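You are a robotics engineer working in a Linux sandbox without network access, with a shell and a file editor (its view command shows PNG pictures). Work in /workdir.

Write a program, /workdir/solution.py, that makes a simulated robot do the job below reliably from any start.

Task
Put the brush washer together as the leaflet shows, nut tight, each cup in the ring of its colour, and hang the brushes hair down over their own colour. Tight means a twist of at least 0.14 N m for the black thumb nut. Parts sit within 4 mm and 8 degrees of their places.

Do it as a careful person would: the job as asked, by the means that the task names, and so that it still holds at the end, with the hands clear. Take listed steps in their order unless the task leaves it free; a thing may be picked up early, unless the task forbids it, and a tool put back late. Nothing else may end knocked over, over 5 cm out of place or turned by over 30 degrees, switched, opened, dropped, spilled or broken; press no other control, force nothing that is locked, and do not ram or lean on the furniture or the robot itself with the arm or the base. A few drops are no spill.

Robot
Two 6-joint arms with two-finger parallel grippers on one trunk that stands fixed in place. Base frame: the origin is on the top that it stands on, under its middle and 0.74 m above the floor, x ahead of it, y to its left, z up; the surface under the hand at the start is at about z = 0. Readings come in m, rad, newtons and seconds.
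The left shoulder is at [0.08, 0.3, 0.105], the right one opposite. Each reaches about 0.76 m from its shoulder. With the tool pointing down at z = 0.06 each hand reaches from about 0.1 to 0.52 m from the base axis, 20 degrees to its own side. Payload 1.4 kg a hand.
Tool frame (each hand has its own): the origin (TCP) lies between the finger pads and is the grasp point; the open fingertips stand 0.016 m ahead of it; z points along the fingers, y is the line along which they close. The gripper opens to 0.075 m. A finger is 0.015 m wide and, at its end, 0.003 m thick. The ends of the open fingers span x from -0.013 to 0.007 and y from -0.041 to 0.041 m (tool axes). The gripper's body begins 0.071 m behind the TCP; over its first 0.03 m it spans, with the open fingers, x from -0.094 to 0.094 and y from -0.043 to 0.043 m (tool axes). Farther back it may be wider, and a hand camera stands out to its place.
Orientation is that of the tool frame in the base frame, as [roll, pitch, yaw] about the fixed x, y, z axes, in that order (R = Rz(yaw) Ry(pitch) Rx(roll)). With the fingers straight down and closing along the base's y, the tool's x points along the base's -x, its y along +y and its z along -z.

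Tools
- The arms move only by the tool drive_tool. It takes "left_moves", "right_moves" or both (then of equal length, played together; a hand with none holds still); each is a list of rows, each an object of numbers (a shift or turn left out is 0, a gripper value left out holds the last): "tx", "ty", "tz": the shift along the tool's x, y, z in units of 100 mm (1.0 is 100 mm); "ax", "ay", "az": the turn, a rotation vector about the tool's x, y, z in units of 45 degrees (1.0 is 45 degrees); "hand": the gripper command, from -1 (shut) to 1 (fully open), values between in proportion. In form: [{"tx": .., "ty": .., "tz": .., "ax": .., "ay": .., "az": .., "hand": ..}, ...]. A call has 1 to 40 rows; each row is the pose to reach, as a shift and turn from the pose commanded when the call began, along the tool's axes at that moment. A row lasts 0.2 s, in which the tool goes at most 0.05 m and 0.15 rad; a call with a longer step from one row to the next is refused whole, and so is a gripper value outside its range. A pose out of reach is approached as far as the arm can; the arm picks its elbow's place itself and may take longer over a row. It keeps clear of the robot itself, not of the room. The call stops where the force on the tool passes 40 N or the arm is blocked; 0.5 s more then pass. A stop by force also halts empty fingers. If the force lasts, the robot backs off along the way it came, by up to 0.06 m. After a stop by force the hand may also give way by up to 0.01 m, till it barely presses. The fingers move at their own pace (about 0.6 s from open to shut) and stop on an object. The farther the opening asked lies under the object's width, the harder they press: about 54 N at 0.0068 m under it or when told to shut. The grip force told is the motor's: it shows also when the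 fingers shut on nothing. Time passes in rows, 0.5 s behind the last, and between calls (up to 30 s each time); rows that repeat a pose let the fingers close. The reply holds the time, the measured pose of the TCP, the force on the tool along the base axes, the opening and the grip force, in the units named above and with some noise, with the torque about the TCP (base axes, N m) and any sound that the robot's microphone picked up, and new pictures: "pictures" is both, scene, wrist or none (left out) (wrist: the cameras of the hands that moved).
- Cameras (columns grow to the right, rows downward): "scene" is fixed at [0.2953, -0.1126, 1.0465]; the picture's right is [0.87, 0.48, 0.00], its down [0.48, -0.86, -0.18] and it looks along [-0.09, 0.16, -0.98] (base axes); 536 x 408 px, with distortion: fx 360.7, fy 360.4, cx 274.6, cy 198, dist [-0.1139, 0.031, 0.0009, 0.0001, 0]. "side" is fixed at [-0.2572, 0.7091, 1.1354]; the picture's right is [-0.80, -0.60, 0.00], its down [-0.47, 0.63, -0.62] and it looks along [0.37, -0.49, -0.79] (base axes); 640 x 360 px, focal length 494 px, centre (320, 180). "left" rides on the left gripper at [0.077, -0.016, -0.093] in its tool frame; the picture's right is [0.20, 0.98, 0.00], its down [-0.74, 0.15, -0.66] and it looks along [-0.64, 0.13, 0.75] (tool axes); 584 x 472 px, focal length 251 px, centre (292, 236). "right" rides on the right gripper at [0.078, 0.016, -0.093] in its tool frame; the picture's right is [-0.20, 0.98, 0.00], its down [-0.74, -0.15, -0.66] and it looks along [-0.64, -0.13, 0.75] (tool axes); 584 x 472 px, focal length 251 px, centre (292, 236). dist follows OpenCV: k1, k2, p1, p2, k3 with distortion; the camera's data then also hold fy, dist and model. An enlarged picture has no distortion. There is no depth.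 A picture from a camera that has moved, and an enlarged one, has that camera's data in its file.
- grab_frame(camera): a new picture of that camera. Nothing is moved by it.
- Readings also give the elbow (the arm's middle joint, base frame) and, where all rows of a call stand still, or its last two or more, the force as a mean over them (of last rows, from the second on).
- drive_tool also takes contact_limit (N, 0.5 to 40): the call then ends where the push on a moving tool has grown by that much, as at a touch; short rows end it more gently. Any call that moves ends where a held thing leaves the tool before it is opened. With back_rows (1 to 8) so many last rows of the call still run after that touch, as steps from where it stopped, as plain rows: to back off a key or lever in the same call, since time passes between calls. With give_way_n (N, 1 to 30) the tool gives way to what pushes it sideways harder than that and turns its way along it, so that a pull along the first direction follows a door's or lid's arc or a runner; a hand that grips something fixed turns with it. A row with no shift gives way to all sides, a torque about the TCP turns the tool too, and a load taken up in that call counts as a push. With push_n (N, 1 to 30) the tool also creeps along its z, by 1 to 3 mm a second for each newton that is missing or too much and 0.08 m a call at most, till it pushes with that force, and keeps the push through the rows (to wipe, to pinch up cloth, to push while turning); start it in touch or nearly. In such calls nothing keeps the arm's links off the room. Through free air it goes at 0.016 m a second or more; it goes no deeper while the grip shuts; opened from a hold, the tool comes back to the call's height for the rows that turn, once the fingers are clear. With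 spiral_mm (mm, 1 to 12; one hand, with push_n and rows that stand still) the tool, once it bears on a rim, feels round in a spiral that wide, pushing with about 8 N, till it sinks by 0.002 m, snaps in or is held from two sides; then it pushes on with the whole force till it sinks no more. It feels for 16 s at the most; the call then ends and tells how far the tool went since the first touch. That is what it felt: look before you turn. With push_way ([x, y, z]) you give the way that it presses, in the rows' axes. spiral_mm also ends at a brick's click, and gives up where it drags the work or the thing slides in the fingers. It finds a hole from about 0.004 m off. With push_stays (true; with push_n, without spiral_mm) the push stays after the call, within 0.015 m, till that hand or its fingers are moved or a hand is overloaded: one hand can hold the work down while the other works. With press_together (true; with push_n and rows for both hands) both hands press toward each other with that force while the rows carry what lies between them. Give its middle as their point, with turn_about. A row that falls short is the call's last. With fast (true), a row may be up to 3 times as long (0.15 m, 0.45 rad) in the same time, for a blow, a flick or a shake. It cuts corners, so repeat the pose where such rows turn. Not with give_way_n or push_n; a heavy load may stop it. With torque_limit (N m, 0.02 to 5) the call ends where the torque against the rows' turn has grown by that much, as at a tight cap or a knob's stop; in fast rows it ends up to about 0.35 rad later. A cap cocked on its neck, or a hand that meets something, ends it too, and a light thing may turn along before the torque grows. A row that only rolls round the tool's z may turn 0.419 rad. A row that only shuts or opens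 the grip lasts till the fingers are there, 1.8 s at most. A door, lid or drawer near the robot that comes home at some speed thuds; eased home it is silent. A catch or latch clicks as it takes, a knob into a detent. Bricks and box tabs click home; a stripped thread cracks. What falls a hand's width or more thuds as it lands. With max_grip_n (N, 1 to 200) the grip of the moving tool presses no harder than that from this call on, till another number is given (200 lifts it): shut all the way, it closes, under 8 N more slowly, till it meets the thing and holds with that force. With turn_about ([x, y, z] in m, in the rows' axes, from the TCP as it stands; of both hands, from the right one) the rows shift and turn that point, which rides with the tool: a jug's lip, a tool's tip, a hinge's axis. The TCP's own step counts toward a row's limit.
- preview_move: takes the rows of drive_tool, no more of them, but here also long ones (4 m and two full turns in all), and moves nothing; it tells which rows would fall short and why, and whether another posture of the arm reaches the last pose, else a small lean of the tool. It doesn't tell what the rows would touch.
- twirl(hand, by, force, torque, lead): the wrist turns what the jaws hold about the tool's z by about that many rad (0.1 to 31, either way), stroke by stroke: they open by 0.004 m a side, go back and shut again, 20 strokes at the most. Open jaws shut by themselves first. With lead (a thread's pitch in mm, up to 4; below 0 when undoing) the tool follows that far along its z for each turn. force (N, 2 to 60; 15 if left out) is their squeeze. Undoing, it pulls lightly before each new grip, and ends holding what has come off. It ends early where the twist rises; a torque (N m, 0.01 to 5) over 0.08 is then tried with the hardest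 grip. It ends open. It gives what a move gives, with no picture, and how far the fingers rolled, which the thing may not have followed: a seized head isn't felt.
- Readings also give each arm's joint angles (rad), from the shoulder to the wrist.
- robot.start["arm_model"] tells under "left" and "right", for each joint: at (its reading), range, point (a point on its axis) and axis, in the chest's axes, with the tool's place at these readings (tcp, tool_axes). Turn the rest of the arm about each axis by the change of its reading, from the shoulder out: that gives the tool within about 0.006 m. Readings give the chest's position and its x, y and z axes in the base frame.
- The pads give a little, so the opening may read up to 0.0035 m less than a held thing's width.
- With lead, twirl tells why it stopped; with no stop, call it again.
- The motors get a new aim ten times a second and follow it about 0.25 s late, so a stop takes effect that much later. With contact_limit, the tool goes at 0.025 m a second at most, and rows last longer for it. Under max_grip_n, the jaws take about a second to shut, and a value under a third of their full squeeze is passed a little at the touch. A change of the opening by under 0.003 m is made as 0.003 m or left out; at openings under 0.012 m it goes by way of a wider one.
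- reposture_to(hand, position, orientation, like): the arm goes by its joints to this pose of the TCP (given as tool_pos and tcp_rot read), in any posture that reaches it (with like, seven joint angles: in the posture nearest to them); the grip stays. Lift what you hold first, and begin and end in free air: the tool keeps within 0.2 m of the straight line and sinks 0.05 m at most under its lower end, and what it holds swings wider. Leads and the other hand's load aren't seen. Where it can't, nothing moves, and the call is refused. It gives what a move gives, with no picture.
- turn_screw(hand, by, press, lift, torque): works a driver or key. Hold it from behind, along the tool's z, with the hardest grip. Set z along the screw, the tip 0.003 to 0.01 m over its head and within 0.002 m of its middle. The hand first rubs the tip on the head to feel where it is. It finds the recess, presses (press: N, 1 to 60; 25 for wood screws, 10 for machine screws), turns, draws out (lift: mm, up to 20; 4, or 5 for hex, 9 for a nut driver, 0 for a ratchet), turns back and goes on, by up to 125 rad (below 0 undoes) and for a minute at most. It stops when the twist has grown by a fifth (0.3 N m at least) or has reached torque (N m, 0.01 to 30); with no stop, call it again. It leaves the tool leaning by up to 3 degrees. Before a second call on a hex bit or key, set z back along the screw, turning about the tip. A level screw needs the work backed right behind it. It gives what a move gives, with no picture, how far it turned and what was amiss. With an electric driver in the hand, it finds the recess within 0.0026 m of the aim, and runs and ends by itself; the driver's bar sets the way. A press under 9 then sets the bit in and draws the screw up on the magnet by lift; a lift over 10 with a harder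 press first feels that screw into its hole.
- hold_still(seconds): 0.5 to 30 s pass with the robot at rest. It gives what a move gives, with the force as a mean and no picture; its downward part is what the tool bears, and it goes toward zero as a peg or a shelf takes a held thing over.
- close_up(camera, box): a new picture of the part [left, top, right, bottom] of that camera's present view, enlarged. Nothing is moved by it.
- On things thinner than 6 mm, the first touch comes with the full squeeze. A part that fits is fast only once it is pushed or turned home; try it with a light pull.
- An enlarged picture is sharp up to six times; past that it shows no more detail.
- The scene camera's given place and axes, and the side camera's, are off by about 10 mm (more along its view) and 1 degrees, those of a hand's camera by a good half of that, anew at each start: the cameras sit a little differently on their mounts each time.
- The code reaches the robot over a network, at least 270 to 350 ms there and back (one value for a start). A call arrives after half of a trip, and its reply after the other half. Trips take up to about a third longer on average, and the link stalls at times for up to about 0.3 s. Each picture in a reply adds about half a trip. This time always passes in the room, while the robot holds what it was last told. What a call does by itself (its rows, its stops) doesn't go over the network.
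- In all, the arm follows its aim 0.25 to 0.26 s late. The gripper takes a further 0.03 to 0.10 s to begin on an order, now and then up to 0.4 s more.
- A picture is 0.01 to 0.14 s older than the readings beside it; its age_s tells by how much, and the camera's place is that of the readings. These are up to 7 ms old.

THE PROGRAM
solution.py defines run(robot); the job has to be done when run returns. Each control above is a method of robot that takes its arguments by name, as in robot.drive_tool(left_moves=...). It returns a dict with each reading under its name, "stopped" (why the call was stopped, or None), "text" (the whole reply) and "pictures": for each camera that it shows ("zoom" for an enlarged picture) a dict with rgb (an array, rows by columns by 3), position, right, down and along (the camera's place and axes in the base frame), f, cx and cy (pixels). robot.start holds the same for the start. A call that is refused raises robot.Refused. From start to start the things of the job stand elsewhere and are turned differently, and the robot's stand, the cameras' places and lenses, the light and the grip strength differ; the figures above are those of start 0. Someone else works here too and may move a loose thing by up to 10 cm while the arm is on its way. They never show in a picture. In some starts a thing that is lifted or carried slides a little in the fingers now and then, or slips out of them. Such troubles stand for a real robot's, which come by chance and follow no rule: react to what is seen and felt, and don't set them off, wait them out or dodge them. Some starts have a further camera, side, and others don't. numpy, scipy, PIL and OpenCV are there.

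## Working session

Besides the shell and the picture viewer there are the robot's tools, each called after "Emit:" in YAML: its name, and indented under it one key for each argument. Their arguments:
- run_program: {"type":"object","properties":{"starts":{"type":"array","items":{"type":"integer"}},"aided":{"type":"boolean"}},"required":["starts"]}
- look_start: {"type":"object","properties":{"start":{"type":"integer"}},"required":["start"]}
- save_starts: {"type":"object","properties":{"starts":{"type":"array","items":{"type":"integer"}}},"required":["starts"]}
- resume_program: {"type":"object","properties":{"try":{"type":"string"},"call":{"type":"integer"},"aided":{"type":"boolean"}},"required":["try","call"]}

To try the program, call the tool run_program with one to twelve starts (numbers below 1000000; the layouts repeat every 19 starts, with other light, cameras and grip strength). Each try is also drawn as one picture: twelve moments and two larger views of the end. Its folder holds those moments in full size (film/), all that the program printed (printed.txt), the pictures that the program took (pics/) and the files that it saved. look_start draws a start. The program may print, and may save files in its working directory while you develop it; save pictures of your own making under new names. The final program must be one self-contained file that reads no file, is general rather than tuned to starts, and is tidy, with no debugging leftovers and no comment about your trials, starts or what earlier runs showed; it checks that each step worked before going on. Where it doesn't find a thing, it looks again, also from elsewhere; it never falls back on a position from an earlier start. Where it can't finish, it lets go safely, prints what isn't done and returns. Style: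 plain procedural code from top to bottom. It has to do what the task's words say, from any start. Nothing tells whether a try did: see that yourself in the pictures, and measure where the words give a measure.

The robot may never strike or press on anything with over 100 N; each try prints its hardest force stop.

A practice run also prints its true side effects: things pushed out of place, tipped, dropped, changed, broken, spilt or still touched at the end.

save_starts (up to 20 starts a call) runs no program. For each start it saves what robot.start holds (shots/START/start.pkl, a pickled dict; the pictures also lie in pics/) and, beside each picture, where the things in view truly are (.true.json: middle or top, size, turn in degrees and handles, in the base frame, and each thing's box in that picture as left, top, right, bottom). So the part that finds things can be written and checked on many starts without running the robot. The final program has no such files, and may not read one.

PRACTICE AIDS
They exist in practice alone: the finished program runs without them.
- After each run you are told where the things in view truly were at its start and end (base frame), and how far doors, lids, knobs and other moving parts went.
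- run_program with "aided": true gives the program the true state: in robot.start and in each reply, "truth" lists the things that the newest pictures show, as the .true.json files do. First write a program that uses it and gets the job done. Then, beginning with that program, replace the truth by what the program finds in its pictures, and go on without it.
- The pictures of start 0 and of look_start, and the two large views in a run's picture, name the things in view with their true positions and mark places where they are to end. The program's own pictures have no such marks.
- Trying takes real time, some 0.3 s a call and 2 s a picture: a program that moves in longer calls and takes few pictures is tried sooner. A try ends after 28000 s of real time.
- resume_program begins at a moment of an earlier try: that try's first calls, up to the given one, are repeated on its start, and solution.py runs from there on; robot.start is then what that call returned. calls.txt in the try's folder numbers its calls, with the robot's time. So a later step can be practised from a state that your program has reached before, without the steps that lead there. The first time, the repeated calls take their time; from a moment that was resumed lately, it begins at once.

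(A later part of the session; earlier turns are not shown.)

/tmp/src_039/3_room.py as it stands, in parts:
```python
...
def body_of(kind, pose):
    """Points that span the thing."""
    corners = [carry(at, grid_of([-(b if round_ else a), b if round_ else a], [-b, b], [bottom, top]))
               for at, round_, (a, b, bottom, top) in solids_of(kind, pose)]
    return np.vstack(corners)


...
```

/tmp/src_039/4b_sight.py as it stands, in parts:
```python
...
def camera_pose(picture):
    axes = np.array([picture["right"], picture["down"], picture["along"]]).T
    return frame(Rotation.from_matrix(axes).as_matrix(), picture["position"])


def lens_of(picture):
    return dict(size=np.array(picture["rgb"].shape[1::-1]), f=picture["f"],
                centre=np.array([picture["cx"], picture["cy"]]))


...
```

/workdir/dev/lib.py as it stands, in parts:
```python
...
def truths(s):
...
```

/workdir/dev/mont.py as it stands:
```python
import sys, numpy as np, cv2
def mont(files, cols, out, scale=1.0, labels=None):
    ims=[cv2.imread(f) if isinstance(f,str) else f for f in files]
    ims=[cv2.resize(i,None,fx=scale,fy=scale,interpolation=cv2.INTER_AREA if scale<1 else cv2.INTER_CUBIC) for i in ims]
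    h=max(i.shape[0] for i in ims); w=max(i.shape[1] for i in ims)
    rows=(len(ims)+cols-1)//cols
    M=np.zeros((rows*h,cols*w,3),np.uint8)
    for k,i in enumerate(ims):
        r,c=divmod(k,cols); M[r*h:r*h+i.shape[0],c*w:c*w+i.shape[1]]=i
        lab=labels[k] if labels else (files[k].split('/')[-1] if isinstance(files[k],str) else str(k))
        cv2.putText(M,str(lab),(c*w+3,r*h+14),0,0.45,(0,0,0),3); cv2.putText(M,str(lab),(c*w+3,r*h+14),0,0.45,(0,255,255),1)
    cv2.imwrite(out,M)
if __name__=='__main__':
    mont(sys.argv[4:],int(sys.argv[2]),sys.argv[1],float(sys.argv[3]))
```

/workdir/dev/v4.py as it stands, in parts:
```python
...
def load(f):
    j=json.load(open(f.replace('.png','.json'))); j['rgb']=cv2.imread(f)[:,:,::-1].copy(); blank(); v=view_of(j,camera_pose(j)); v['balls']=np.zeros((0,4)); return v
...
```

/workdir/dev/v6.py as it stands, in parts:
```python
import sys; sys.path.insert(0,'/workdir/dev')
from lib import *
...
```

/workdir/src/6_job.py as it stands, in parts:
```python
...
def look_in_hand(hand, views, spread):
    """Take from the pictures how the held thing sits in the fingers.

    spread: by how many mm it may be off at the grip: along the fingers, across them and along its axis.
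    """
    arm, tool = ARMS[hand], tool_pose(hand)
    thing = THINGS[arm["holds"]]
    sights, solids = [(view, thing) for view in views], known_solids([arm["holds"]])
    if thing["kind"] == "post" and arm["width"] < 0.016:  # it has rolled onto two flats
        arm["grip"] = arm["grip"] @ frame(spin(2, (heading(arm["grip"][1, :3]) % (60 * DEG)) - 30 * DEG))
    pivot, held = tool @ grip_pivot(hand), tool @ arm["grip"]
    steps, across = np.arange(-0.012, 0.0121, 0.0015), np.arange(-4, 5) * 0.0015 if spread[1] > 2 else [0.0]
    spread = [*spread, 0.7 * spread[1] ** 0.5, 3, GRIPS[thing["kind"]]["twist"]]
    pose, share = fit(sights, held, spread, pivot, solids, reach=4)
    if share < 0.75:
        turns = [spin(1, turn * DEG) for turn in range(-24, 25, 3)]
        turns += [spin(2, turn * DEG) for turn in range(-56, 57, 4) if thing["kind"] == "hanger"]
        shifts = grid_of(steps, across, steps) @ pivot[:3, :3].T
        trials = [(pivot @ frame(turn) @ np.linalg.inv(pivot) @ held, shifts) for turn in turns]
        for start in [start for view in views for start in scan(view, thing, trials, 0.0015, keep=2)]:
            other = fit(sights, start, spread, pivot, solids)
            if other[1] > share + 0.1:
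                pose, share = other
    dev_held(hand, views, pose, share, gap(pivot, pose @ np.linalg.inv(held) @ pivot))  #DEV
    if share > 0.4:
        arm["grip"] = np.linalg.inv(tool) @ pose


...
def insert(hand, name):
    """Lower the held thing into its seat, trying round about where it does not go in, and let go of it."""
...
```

View /tmp/m.png

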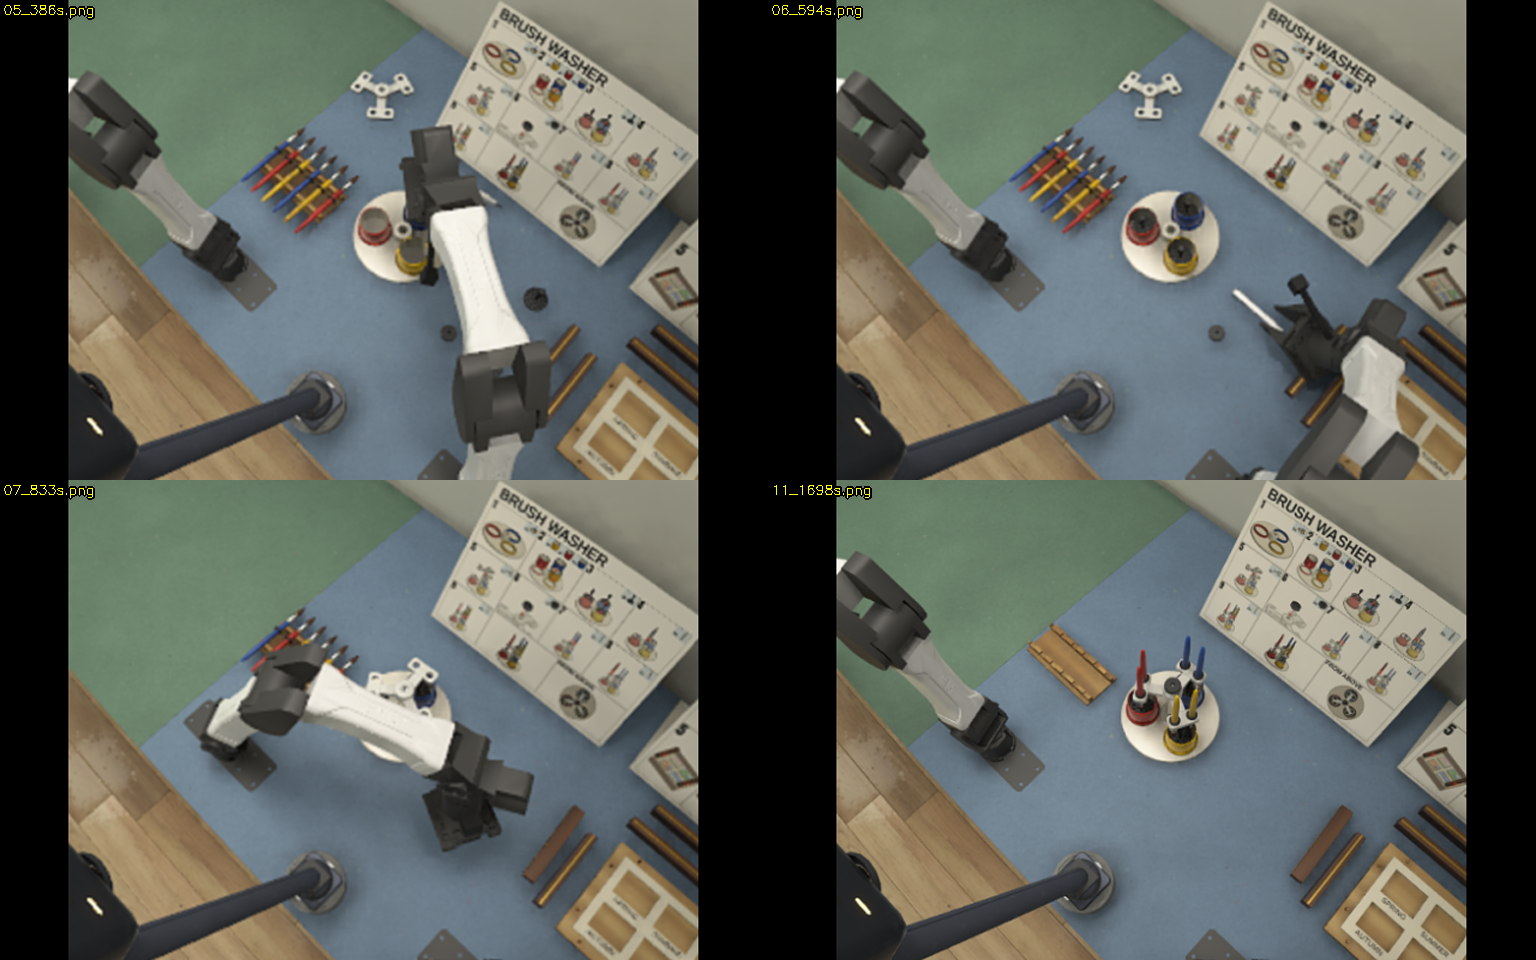

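```bash
cd /workdir; sed -n 135,292p src/3_room.py; grep -n "def note_area" -A14 src/4c_find.py; grep -n "def beyond_area" -A12 src/*.py | head -20
```

```text
def known_solids(without=()):
    return fixed_solids() + loose_solids(without)


def solids_round(name):
    """The known solids but for those that would move with this thing."""
    return known_solids([name] + [other for other, thing in THINGS.items() if name == "base" and thing["seated"]])


def distance_to(solid, points):
    at, round_, (a, b, bottom, top) = solid
    x, y, z = ((points - at[:3, 3]) @ at[:3, :3]).T
    if round_:
        side = np.hypot(x, y) - b
        side = np.maximum(side, a - b - side) if a else side
    else:
        side = outside(np.abs(x) - a, np.abs(y) - b)
    return outside(side, np.maximum(bottom - z, z - top))


def outside(a, b):
    """Distance to a corner, from the distances to its two faces."""
    return np.hypot(np.maximum(a, 0), np.maximum(b, 0)) + np.minimum(np.maximum(a, b), 0)


def room_for(balls, solids):
    """Least distance from each set of balls to the solids, up to a few centimetres."""
    centres, free = balls[..., :3].reshape(-1, 3), np.full(balls[..., 3].size, 0.08)
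    for solid in solids:
        at, _, size = solid
        offset, reach = centres - at[:3, 3], np.hypot(size[:2].max() * 1.5, size[3]) + 0.07
        near = np.flatnonzero(np.einsum("ij,ij->i", offset, offset) < reach ** 2)
        free[near] = np.minimum(free[near], distance_to(solid, centres[near]))
    return (free.reshape(balls.shape[:-1]) - balls[..., 3]).min(-1)


def clearances(hand, q, opening, load=None, without=(), floor=0.0, alone=False):
    """For each row of q, the free distances round the arm: to the things, the floor, the rest of the room,
    the robot's stand, the arm itself and the other arm.

    load: kind and pose in the tool of what it carries. alone: the other arm will be at rest.
    """
    balls = hand_balls(hand, opening)
    if load:
        balls = np.concatenate([balls, placed_balls(load[1], np.array(BULK[load[0]]) * MM)])
    body = robot_balls(hand, q, balls)
    upper_arm, rest_of_arm = np.split(body, [len(LINK_BALLS[0])], 1)
    palm = body[:, 2 * len(FINGER_BALLS) - len(balls):]
    room = [block(10, 1000, 0, 1000, frame(p=[0.71, 0, 0]))]
    if THINGS["leaflet"]["pose"] is not None:  # a second leaflet stands to the right of it
        beside = THINGS["leaflet"]["pose"] @ frame(p=[0, -0.7, 0]) @ LEAFLET_LEAN
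        room.append(block(60, 500, 0, 300, beside @ frame(p=[0.05, 0, 0])))
    over_others = (np.maximum(palm[..., 2] - 0.03, 0.06 - beyond_area(palm)) - palm[..., 3]).min(1)
    as_read = robot_balls(hand, q, balls, as_read=True)[:, len(LINK_BALLS[0]):]
    wrist_ahead = links(q * [0, 1, 1, 1, 1, 1])[2][:, 0] @ [0.074, 0, 0, 1]  # over the shoulder it would swing round
    from_itself = np.minimum(room_between(palm, np.concatenate([upper_arm, rest_of_arm[:, :2]], 1)), wrist_ahead - 0.01)
    return np.stack([room_for(rest_of_arm, loose_solids(without)), (body[..., 2] - body[..., 3]).min(1) - floor,
                     np.minimum(room_for(body, room), over_others), room_for(as_read, fixed_solids()),
                     from_itself - 0.008,
                     room_between_arms(hand, q, RESTS[other_hand(hand)] if alone else None) - 0.025], -1)


def present_clearances(hand, q, floor=0.0):
    """The same for the hand as it is, with what it holds."""
    arm = ARMS[hand]
    return clearances(hand, q, arm["width"], arm["holds"] and (THINGS[arm["holds"]]["kind"], arm["grip"]), floor=floor)


def beyond_area(points):
    """How far the points are outside the part of the table where the things of this job stood."""
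    return (points[..., :2] @ CELL["area"][:, :2].T + CELL["area"][:, 2]).max(-1)


def route(hand, goal):
    """Waypoints in joint angles from here to the goal, round everything that is known; None if it finds no way."""
    arm, rng = ARMS[hand], CELL["rng"]
    ends = np.array([arm["q"], goal])
    end_room = present_clearances(hand, ends, HEADROOM)
    margins = np.array([20, 20, 20, 12, 12, 20]) * MM

    def free(a, b):
        q = np.linspace(a, b, int(np.abs(b - a).max() / 0.025) + 2)
        needed = (end_room - 0.002 + 0.06 * length(q[:, None] - ends)[..., None]).min(1).clip(max=margins)
        return all((present_clearances(hand, q[part], HEADROOM) > needed[part]).all()
                   for part in (slice(None, None, -8), slice(None)))

    if free(*ends):
        return [goal]
    trees, highest = [[[ends[0]]], [[ends[1]]]], tool_pose(hand, ends)[:, 2, 3].max() + (0.03 if arm["holds"] else 0.2)
    for count in range(1500):
        margins *= 0.9994
        tree, other = trees[count % 2], trees[1 - count % 2]
        target = ends[0] + rng.uniform(-0.1, 1.1) * (goal - ends[0]) + rng.normal(0, min(0.7, 0.15 + count / 500), 6)
        target = np.clip(target, LOWEST + 0.05, HIGHEST - 0.05)
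        branch = min(tree, key=lambda chain: length(chain[-1] - target))
        step = branch[-1] + (target - branch[-1]) * min(1, rng.uniform(0.2, 1.2) / length(target - branch[-1]))
        if tool_pose(hand, step)[2, 3] > highest + count / 3000 or not free(branch[-1], step):
            continue
        tree.append(branch + [step])
        meeting = min(other, key=lambda chain: length(chain[-1] - step))
        if free(step, meeting[-1]):
            path = (tree[-1] + meeting[::-1])[::1 if count % 2 == 0 else -1]
            short, at = [], 0
            while at < len(path) - 1:
                at = next(k for k in range(len(path) - 1, at, -1) if k == at + 1 or free(path[at], path[k]))
                short.append(path[at])
            dev_note("route", hand, count, len(short))  #DEV
            return short
    return None


def draw_clear(hand):
    """Move the hand straight up or back from between the things, by the way that passes them widest."""
    slopes, sizes = grid_of([0, 0.3, 0.5, 0.7, 1], [0.02, 0.04, 0.065, 0.09, 0.12]).T
    for _ in range(3):
        tool = tool_pose(hand)
        ways = sizes[:, None] * unit(np.outer(slopes, UP) - np.outer(1 - slopes, tool[:3, 2]))
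        q = joints_for(hand, shifted(tool, ways[:, None] * np.linspace(0, 1, 13)[:, None]))
        free = present_clearances(hand, np.nan_to_num(q).reshape(-1, 6)).reshape(*q.shape[:2], -1)
        nearer = (np.minimum(free[:, :1] - 0.001, 0.004) - free).max((1, 2)).clip(0)
        wide = free[..., 0].clip(max=0.02)
        scores = wide.mean(1) / 2 + wide[:, -1] - 0.05 * sizes - 5 * nearer + joint_room(q).min(1).clip(max=0)
        best = scores.argmax()
        dev_note("clear", hand, slopes[best], sizes[best] / MM, free[best, [0, -1]].ravel() / MM)  #DEV
        stop = slide(hand, shifted(tool, ways[best]), 0.01)
        if present_clearances(hand, ARMS[hand]["q"][None])[0, 0] > 0.008:
            return
        if stop:
            slopes, sizes = slopes[slopes != slopes[best]], sizes[slopes != slopes[best]]


def travel(hand, goal, opening=None):
    """Go to these joint angles through free air, setting the fingers on the way."""
    arm = ARMS[hand]
    if joint_room(goal) < -0.06:
        raise Trouble("the pose is out of reach")
    arm["watches"] = False
    if present_clearances(hand, arm["q"][None])[0, 0] < 0.005:
        draw_clear(hand)
    renew_aim(hand)
    path, waypoints = [arm["q"]], route(hand, goal)
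    if waypoints is None:
        draw_clear(hand)
        raise Trouble(f"the {hand} arm has no free way")
    for waypoint in waypoints:
        path += [*joint_line(path[-1], waypoint, 0.75 if arm["holds"] else 1.0), waypoint]
    stop = follow(hand, path[1:], opening)
    for each in HANDS:
        check_hold(each)
    if stop:
        reached = length(np.array(path) - arm["q"]).argmin()
        follow(hand, path[reached::-1][:5])
        THINGS["base"]["lost"] = True
        raise Trouble(f"the {hand} arm was stopped on its way: {stop}")


288:def note_area():
289-    found = [body_of(thing["kind"], thing["pose"])[:, :2] for name, thing in THINGS.items()
290-             if thing["pose"] is not None and name != "leaflet"]
291-    if found:
292-        CELL["area"] = ConvexHull(np.vstack(found)).equations
293-
294-
295-def lies_in_rack(pose):
296-    """Whether a brush at this pose is in one row with those that were found in the rack."""
297-    middle = pose[:3, 3] + 0.085 * pose[:3, 2]
298-    return any(at[:3, 0] @ pose[:3, 2] > 0.995 and (np.abs((middle - at[:3, 3]) @ at[:3, :2]) < [0.012, 0.11]).all()
299-               for at, *_ in CELL["rack"][::3])
300-
301-
302-def note_rack():
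src/3_room.py:205:def beyond_area(points):
src/3_room.py-206-    """How far the points are outside the part of the table where the things of this job stood."""
src/3_room.py-207-    return (points[..., :2] @ CELL["area"][:, :2].T + CELL["area"][:, 2]).max(-1)
src/3_room.py-208-
src/3_room.py-209-
src/3_room.py-210-def route(hand, goal):
src/3_room.py-211-    """Waypoints in joint angles from here to the goal, round everything that is known; None if it finds no way."""
src/3_room.py-212-    arm, rng = ARMS[hand], CELL["rng"]
src/3_room.py-213-    ends = np.array([arm["q"], goal])
src/3_room.py-214-    end_room = present_clearances(hand, ends, HEADROOM)
src/3_room.py-215-    margins = np.array([20, 20, 20, 12, 12, 20]) * MM
src/3_room.py-216-
src/3_room.py-217-    def free(a, b):
```

```bash
cd /workdir; R=runs/040_start166; ls $R/pics | grep png | awk -F_ '$1>=268 && $1<=326' | tr '\n' ' '; cat $R/pics/284_zoom.json 2>/dev/null | head -40; python3 dev/mont.py /tmp/m.png 3 0.8 $(ls $R/pics/*.png | awk -F/ '{split($NF,a,"_"); if (a[1]+0>=276 && a[1]+0<=322) print}')
```

```text
271_zoom.png 277_zoom.png 280_zoom.png 283_zoom.png 284_zoom.png 286_zoom.png 287_zoom.png 288_zoom.png 295_zoom.png 296_zoom.png 304_zoom.png 311_zoom.png 319_zoom.png 325_zoom.png {"position": [0.2414, -0.029, 0.2036], "right": [-0.8018, 0.5878, 0.1085], "down": [0.4074, 0.4047, 0.8186], "along": [0.4373, 0.7005, -0.5639], "f": 643.1, "cx": 282.6, "cy": 380.0, "age_s": 0.049}
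```

View /tmp/m.png

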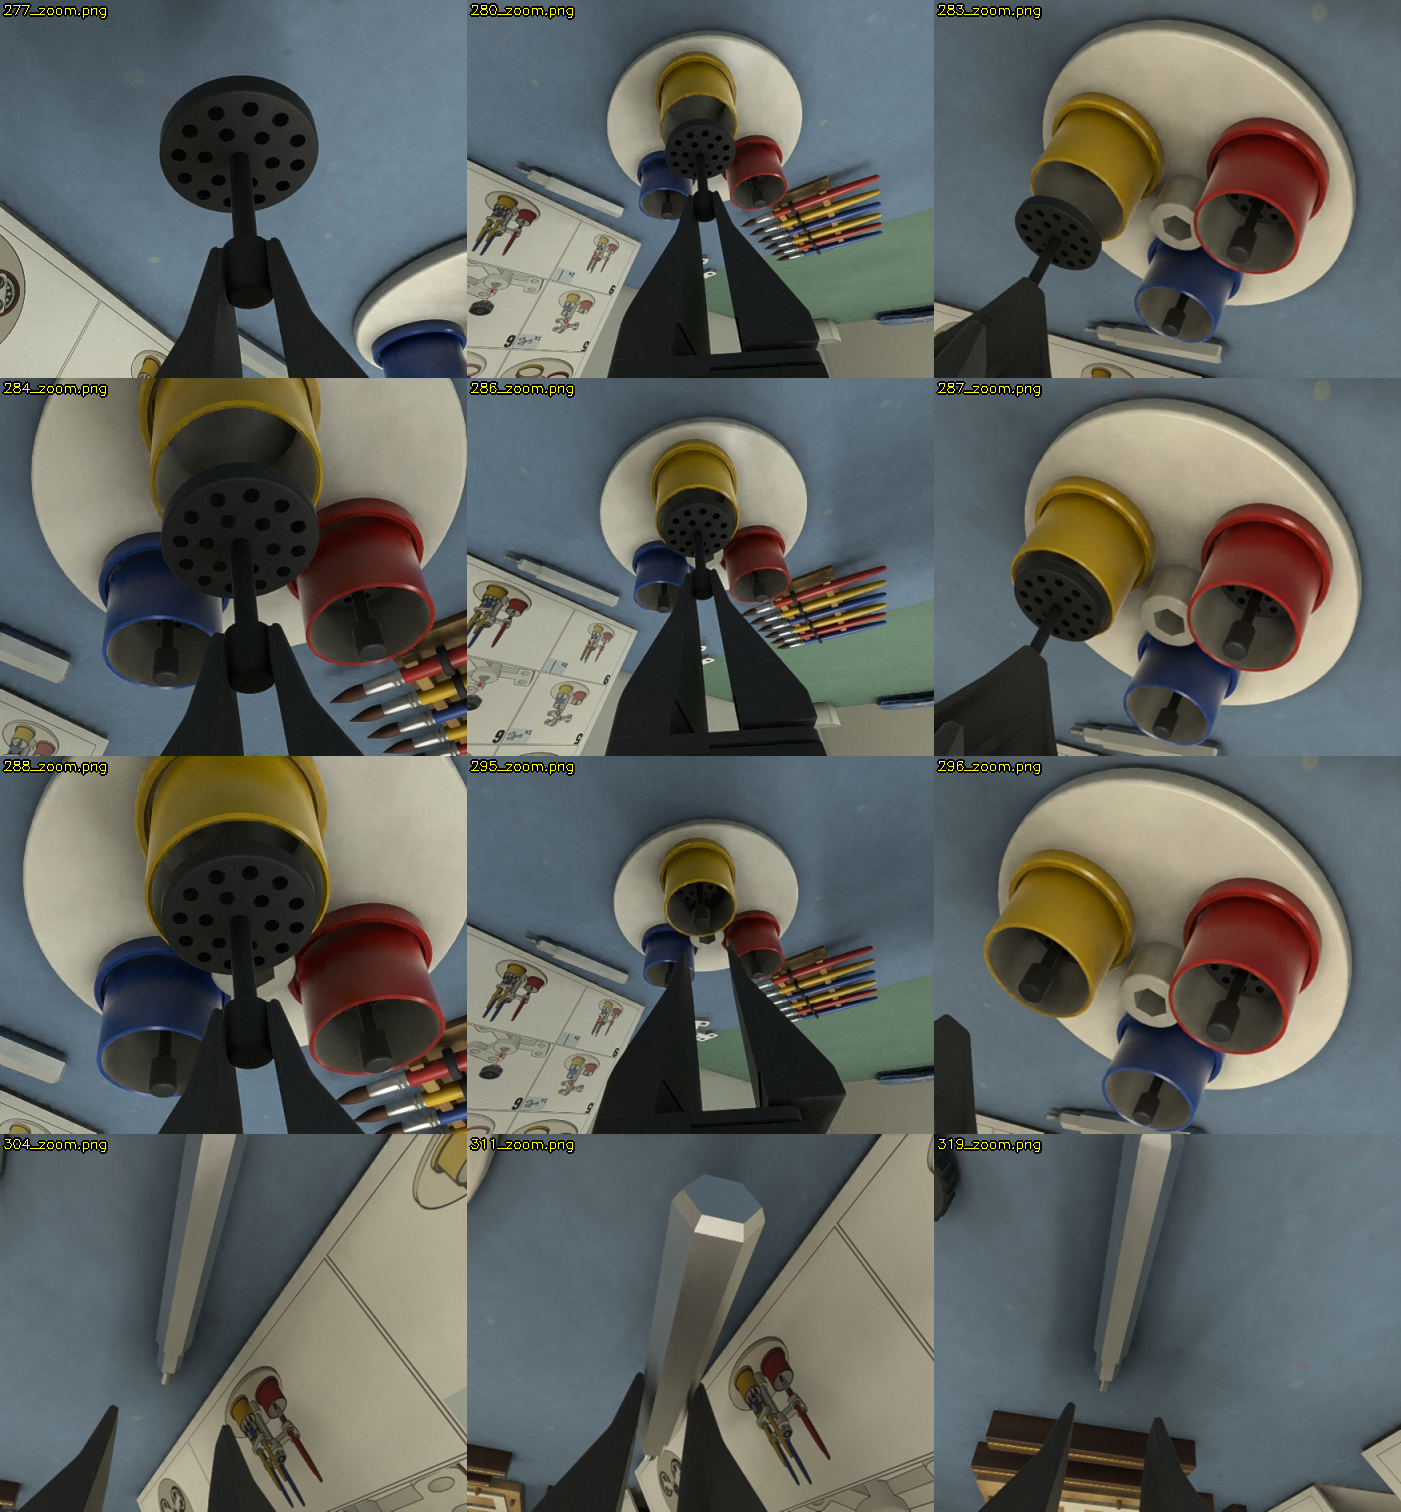

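```bash
cd /workdir; R=runs/040_start166; F=$(ls $R/pics/*.png | awk -F/ '{split($NF,a,"_"); if (a[1]+0>=319 && a[1]+0<=385) print}'); python3 dev/mont.py /tmp/m.png 4 0.65 $F; for f in $F; do echo $f; python3 -c "
import json,sys
d=json.load(open('${f%.png}.json')); print(d['position'], d['along'], d['right'])"; done
```

```text
runs/040_start166/pics/319_zoom.png
[0.3072, -0.0124, 0.1537] [0.1564, -0.8468, -0.5083] [0.9778, 0.2054, -0.0413]
runs/040_start166/pics/325_zoom.png
[0.3439, -0.1349, 0.2123] [-0.1537, -0.0386, -0.9874] [0.9741, -0.1739, -0.1448]
runs/040_start166/pics/332_zoom.png
[0.3392, -0.123, 0.2142] [-0.1505, -0.0378, -0.9879] [0.9754, -0.1687, -0.1422]
runs/040_start166/pics/338_zoom.png
[0.3392, -0.1233, 0.2116] [-0.1501, -0.04, -0.9879] [0.9752, -0.17, -0.1414]
runs/040_start166/pics/346_zoom.png
[0.3006, -0.2171, 0.1581] [0.1285, 0.7888, -0.601] [-0.9734, 0.2162, 0.0757]
runs/040_start166/pics/351_zoom.png
[0.2996, -0.2126, 0.1591] [0.1216, 0.7635, -0.6343] [-0.9755, 0.2101, 0.0657]
runs/040_start166/pics/359_zoom.png
[0.2606, -0.0736, 0.1657] [0.7112, -0.1208, -0.6925] [0.22, 0.9739, 0.0561]
runs/040_start166/pics/364_zoom.png
[0.2094, -0.1071, 0.107] [0.9792, 0.1368, -0.15] [-0.1558, 0.98, -0.1239]
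runs/040_start166/pics/369_zoom.png
[0.2104, -0.104, 0.104] [0.9754, 0.1465, -0.1648] [-0.1674, 0.9784, -0.121]
runs/040_start166/pics/373_zoom.png
[0.2911, 0.0974, 0.2672] [0.2098, -0.0092, -0.9777] [0.6407, -0.7541, 0.1445]
runs/040_start166/pics/376_zoom.png
[0.3574, -0.218, 0.2572] [-0.1073, 0.9668, -0.2319] [-0.9883, -0.1292, -0.0815]
runs/040_start166/pics/377_zoom.png
[0.291, 0.0972, 0.267] [0.2094, -0.0082, -0.9777] [0.6402, -0.7547, 0.1435]
runs/040_start166/pics/383_zoom.png
[0.2853, 0.0987, 0.2544] [0.2271, -0.0136, -0.9737] [0.6446, -0.7474, 0.1607]
runs/040_start166/pics/384_zoom.png
[0.3575, -0.2176, 0.2574] [-0.108, 0.9669, -0.2315] [-0.9881, -0.13, -0.0821]
runs/040_start166/pics/385_zoom.png
[0.2853, 0.0987, 0.2544] [0.227, -0.0134, -0.9738] [0.6446, -0.7475, 0.1605]
```

View /tmp/m.png

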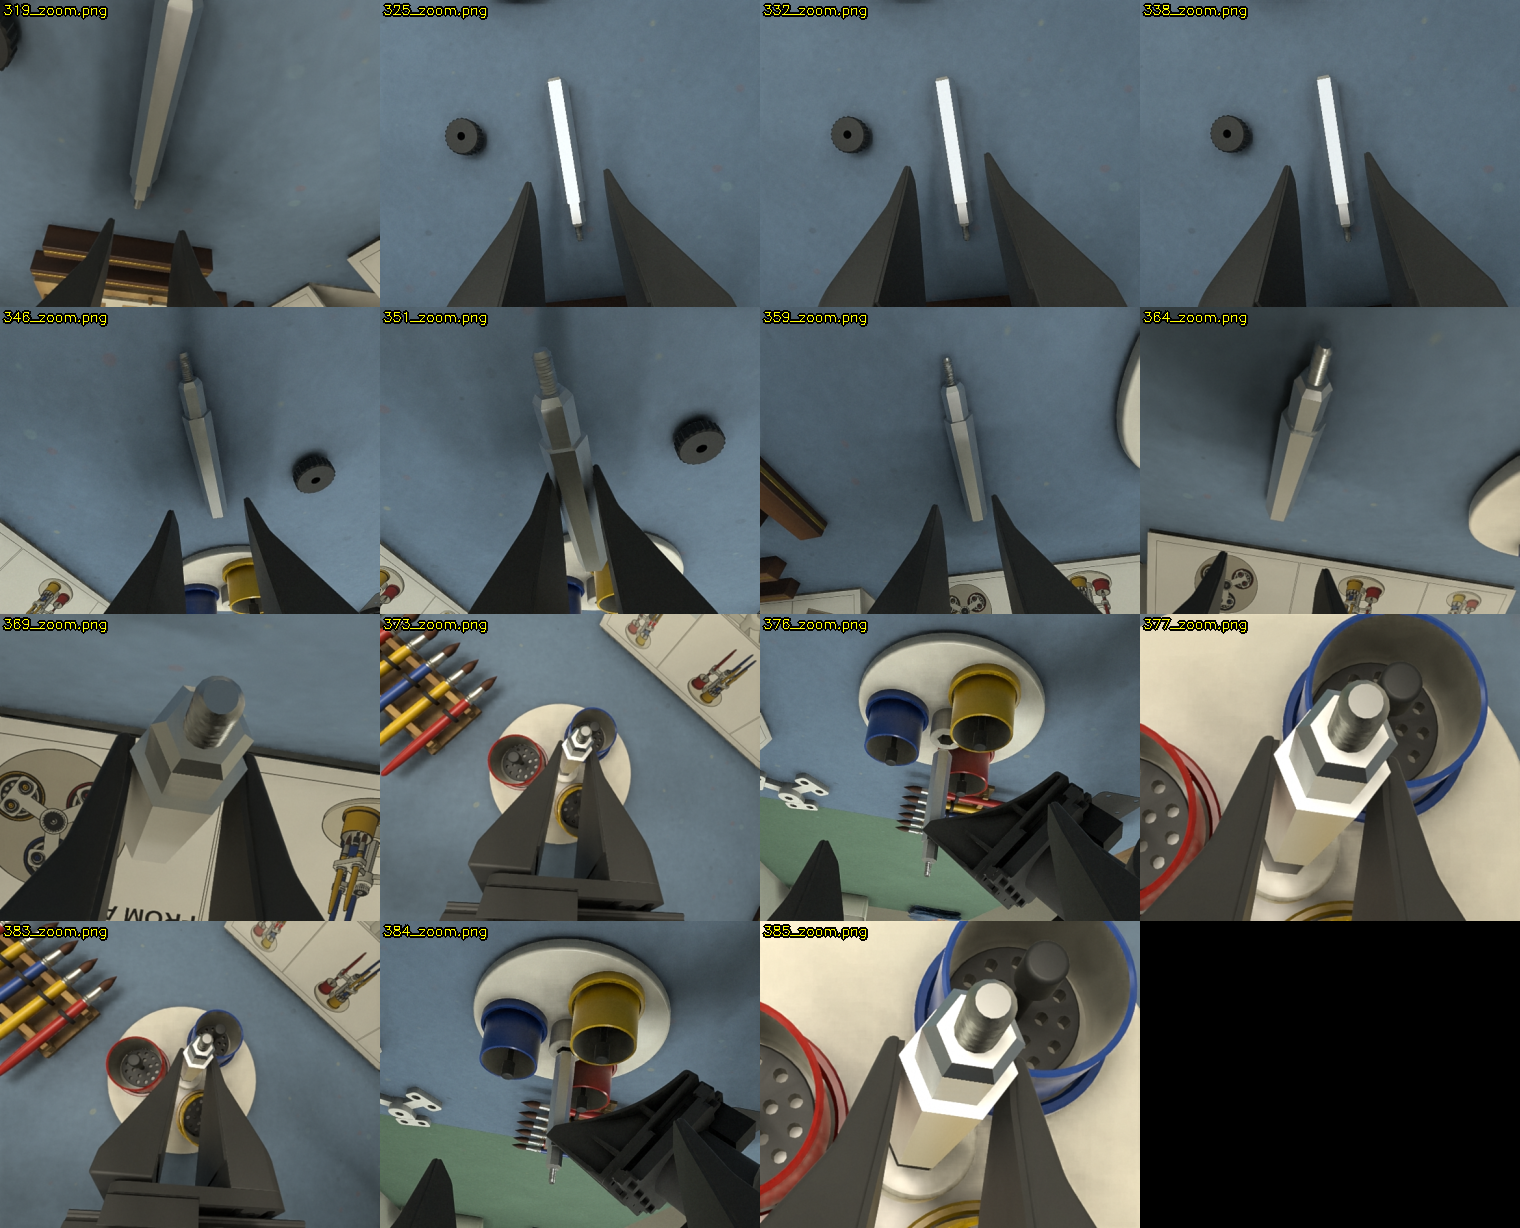

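```bash
cd /workdir; R=runs/040_start166; awk '$2>1380' $R/calls.txt | awk '{printf "%s:%s:%s ", $1,$2,substr($4,1,3)}'; echo; ls $R/pics/*.png | awk -F/ '{print $NF}' | sort -n | tail -60 | tr '\n' ' '; cat dev/lib.py | head -80; ls shots | tr '\n' ' '
```

```text
625:1382.3:dri 626:1382.7:clo 627:1385.1:dri 628:1385.4:clo 629:1387.4:rep 630:1391.5:dri 631:1391.9:clo 632:1393.8:dri 633:1395.0:dri 634:1396.2:dri 635:1396.6:clo 636:1398.6:rep 637:1402.6:dri 638:1403.0:clo 639:1405.1:dri 640:1406.7:dri 641:1407.8:dri 642:1409.5:dri 643:1411.1:dri 644:1413.2:dri 645:1414.6:dri 646:1416.4:dri 647:1416.7:clo 648:1417.5:clo 649:1418.8:rep 650:1423.0:dri 651:1424.3:rep 652:1433.7:dri 653:1434.0:clo 654:1436.4:dri 655:1437.8:dri 656:1440.0:dri 657:1441.3:rep 658:1445.9:dri 659:1447.0:rep 660:1456.4:dri 661:1459.4:dri 662:1459.8:clo 663:1462.0:dri 664:1463.9:dri 665:1464.9:dri 666:1466.1:dri 667:1468.6:dri 668:1470.0:rep 669:1479.4:dri 670:1482.0:dri 671:1483.1:rep 672:1487.8:dri 673:1488.2:clo 674:1490.8:dri 675:1492.1:dri 676:1494.2:dri 677:1495.5:rep 678:1500.0:dri 679:1500.3:clo 680:1502.8:dri 681:1503.8:dri 682:1505.7:dri 683:1507.1:rep 684:1512.0:dri 685:1513.0:rep 686:1523.4:dri 687:1526.3:dri 688:1526.7:clo 689:1529.2:dri 690:1531.1:dri 691:1532.1:dri 692:1533.2:dri 693:1534.4:dri 694:1535.5:dri 695:1537.5:dri 696:1539.8:dri 697:1540.1:clo 698:1541.5:rep 699:1551.1:dri 700:1552.9:rep 701:1560.2:dri 702:1560.7:clo 703:1562.9:rep 704:1568.0:dri 705:1568.3:clo 706:1570.8:dri 707:1571.1:clo 708:1573.4:rep 709:1577.9:dri 710:1578.2:clo 711:1580.6:dri 712:1582.3:dri 713:1583.7:dri 714:1585.2:dri 715:1586.8:dri 716:1588.7:dri 717:1590.1:dri 718:1592.5:dri 719:1592.8:clo 720:1593.7:clo 721:1595.4:rep 722:1602.8:dri 723:1604.2:rep 724:1609.7:dri 725:1610.8:rep 726:1615.4:dri 727:1615.8:clo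 728:1618.6:dri 729:1620.4:dri 730:1622.3:dri 731:1624.5:dri 732:1624.9:clo 733:1626.1:rep 734:1636.2:dri 735:1639.8:dri 736:1641.3:rep 737:1646.2:dri 738:1646.6:clo 739:1648.3:rep 740:1651.0:dri 741:1651.4:clo 742:1654.0:dri 743:1654.3:clo 744:1656.6:rep 745:1659.6:dri 746:1660.0:clo 747:1662.7:dri 748:1664.3:dri 749:1665.4:dri 750:1667.1:dri 751:1668.7:dri 752:1670.7:dri 753:1672.1:dri 754:1673.9:dri 755:1674.2:clo 756:1675.0:clo 757:1676.8:rep 758:1687.5:dri 759:1691.6:dri 760:1692.7:rep 761:1697.3:dri 
466_zoom.png 467_zoom.png 473_zoom.png 542_zoom.png 549_zoom.png 558_zoom.png 563_zoom.png 566_zoom.png 570_zoom.png 574_zoom.png 580_zoom.png 583_zoom.png 592_zoom.png 593_zoom.png 600_zoom.png 606_zoom.png 611_zoom.png 614_zoom.png 616_zoom.png 619_zoom.png 628_zoom.png 629_zoom.png 635_zoom.png 640_zoom.png 645_zoom.png 648_zoom.png 650_zoom.png 653_zoom.png 662_zoom.png 663_zoom.png 669_zoom.png 674_zoom.png 680_zoom.png 683_zoom.png 685_zoom.png 688_zoom.png 692_zoom.png 695_zoom.png 705_zoom.png 706_zoom.png 711_zoom.png 720_zoom.png 731_zoom.png 738_zoom.png 747_zoom.png 756_zoom.png 761_zoom.png 764_zoom.png 767_zoom.png 770_zoom.png 779_zoom.png 780_zoom.png 787_zoom.png 792_zoom.png 798_zoom.png 801_zoom.png 804_zoom.png 807_zoom.png 816_zoom.png 817_zoom.png import json,time,sys,pickle,glob
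for f in sorted(glob.glob('/workdir/src/[1-5]*.py')): exec(compile(open(f).read(),f,'exec'))
from mont import mont
MOUNTS = {"left": nudge([0.07751, -0.0161, -0.09337, -0.59918, -0.48836, 1.30371]), "right": nudge([0.0776, 0.01614, -0.09269, -0.51459, -0.63262, 1.68974])}
CELL['felt']=[]
def fix_arms():
    for h in HANDS: ARMS[h].setdefault('told_mount',MOUNTS[h])
np.set_printoptions(precision=2,suppress=True,linewidth=200); cv2.setNumThreads(1)
CAND=[]
def dev_candidate(view,name,pose,share): CAND.append((name,pose,share))
def unpack(v): return dict(v,size=np.array(v['image'].shape[1::-1]),image=v['image'].astype(np.float32),slopes={})
def lying(c,az,half,roll=0): 
    R=spin(2,az)@spin(1,np.pi/2)@spin(2,roll); return frame(R,np.array(c)-half*R[:,2])
def truths(s):
    T=json.load(open(f'/workdir/shots/{s}/pics/000_scene.true.json'))['things']; out={}
    for cam in ('side','left','right'):
        for t in json.load(open(f'/workdir/shots/{s}/pics/000_{cam}.true.json'))['things']:
            if not any(t['centre']==u['centre'] for u in T): T.append(t)
    for t in T:
        kind=[k for k in ('base','cup','grid','post','hanger','nut','brush') if k in t['name']][0]; c=np.array(t['centre']); y=t['yaw']*DEG
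        col=[k for k in COLOURS if k in t['name']]; name=(col[0]+' ' if col else '')+kind
        if kind in('grid','brush'): name+=' %d'%(1+sum(n.startswith(name) for n in out))
        if kind=='post': P=lying(c,y+np.pi,.063,np.pi/2)
        elif kind=='brush': P=lying(c,y-np.pi/2,.085)
        elif kind=='hanger': P=frame(spin(2,y+np.pi/2),np.array(t['handles'][0])*[1,1,0])
        else: P=frame(spin(2,y+np.pi/2),c*[1,1,0])
        out[name]=dict(kind=kind,pose=P,colour=col[0] if col else None)
    return out
def blank():
    THINGS.clear(); CELL.update(rack=[],rng=np.random.default_rng(0))
    for h in HANDS: ARMS[h]=dict(offsets=np.zeros(6),origin=SHOULDERS[h],mount=MOUNTS[h],told_mount=MOUNTS[h],q=RESTS[h],holds=None,width=.075)
    for n in ['leaflet','base']+[c+' cup' for c in COLOURS]+['grid 1','grid 2','grid 3','hanger']+[f'{c} brush {i}' for c in COLOURS for i in (1,2)]+['post','nut']:
        w=n.split(); THINGS[n]=dict(kind=[k for k in w if k in SOLIDS][0],colour=w[0] if w[0] in COLOURS else None,pose=None,seated=False,racked="brush" in n,fell=False,failed=[],misled=[],searches=0,jams=0)
def draw(view,items,im=None,size=1):
    im=view['image'].clip(0,255).astype(np.uint8)[:,:,::-1].copy() if im is None else im
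    for thing,pose in items:
        P=outline(view,thing,pose); u,n,off,st=nearest_edges(view,P,2.5); hid=hidden(P[:,:3],view['pose'][:3,3],[],view['balls'])
        for p,o,s,h in zip(u,off,st,hid):
            if np.abs(p).max()<5000: cv2.circle(im,tuple(np.round((p-.5)*8).astype(int).tolist()),8*size,(255,0,255) if h else (0,255,0) if s>.035 and abs(o)<1.3 else (0,0,255),-1,cv2.LINE_AA,3)
    return im
POST=[]
def dev_post(*a): POST.append(np.round(a,2))
def load_ck(f):
    n,a,t,c=pickle.load(open(f,'rb')); ARMS.update(a); THINGS.clear(); THINGS.update(t); CELL.update(c)
    for x in THINGS.values(): x.setdefault('fell',False); x.setdefault('misled',[])
    fix_arms()
def load_view(f):
    d=pickle.load(open(f,'rb')); THINGS.clear(); THINGS.update(d['THINGS']); ARMS.update(d['ARMS']); CELL['rack']=d['rack']; d['view']=unpack(d['view'])
    for x in THINGS.values(): x.setdefault('fell',False); x.setdefault('misled',[])
    fix_arms()
    return d
0 1 10 1033 11 12 13 131 14 15 16 17 18 19 2 20 20035 21 23 25 26 27 28 29 3 30 4 400037 5 532 6 65040 7 7034 8 812338 9 99036 999939 
```

```bash
cd /workdir; R=runs/040_start166; python3 dev/mont.py /tmp/m.png 3 0.85 $R/pics/{711,720,731,738,747,756}_zoom.png; for n in 711 720 731 738 747 756; do python3 -c "
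import json,sys
d=json.load(open('$R/pics/${n}_zoom.json')); print($n, d['position'], d['along'], d['right'])"; done
cat > /tmp/hull.py <<'E'
import sys; sys.path.insert(0,'/workdir/dev')
exec(open('/workdir/dev/lib.py').read())
ims=[]
for s in range(19):
    st=pickle.load(open(f'/workdir/shots/{s}/start.pkl','rb')); p=st['pictures']['scene']
    T=truths(s)
    pts=np.vstack([body_of(t['kind'],t['pose'])[:,:2] for t in T.values()])
    H=ConvexHull(pts); 
    lens=dict(lens_of(p),pose=camera_pose(p))
    # top-down rectification
    xs=np.arange(0.70,0.0,-0.002); ys=np.arange(0.65,-0.5,-0.002)
    G=np.stack(np.meshgrid(xs,ys,indexing='ij'),-1); P=np.concatenate([G,np.zeros(G.shape[:2]+(1,))],-1).reshape(-1,3)
    R=lens['pose'][:3,:3]; c=(P-lens['pose'][:3,3])@R; 
    u=c[:,:2]/c[:,2:]; r2=(u**2).sum(1,keepdims=True); d=p.get('dist',[0]*5); u=u*(1+d[0]*r2+d[1]*r2**2)
    u=(u*p['f']+[p['cx'],p['cy']]).astype(np.float32).reshape(len(xs),len(ys),2)
    im=cv2.remap(np.ascontiguousarray(p['rgb'][:,:,::-1]),u[...,0],u[...,1],cv2.INTER_LINEAR)
    b=(G@H.equations[:,:2].T+H.equations[:,2]).max(-1)
    im[np.abs(b)<0.001]=(0,255,0); im[np.abs(b-0.04)<0.001]=(0,0,255)
    cv2.putText(im,str(s),(5,25),0,0.9,(0,255,255),2)
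    ims.append(im)
ims.append(ims[0]*0)
cv2.imwrite('/tmp/h1.png',np.vstack([np.hstack(ims[i:i+3]) for i in range(0,9,3)]))
cv2.imwrite('/tmp/h2.png',np.vstack([np.hstack(ims[i:i+3]) for i in range(9,18,3)]))
E
OMP_NUM_THREADS=1 timeout 200 python3 /tmp/hull.py
```

```text
711 [0.1476, 0.3519, 0.1498] [0.8979, 0.041, -0.4383] [-0.1781, 0.9444, -0.2766]
720 [0.3171, 0.2325, 0.1282] [-0.7823, 0.4877, -0.3874] [-0.2338, -0.8065, -0.5432]
731 [0.148, 0.35, 0.1527] [0.8991, 0.0341, -0.4364] [-0.1676, 0.9478, -0.2712]
738 [0.154, 0.2692, 0.1376] [0.8644, 0.3234, -0.385] [-0.1865, 0.9173, 0.3519]
747 [0.1533, 0.2659, 0.1473] [0.836, 0.207, -0.5081] [0.2038, 0.7426, 0.6379]
756 [0.1538, 0.2673, 0.137] [0.8337, 0.1848, -0.5204] [0.2174, 0.7564, 0.6169]
```

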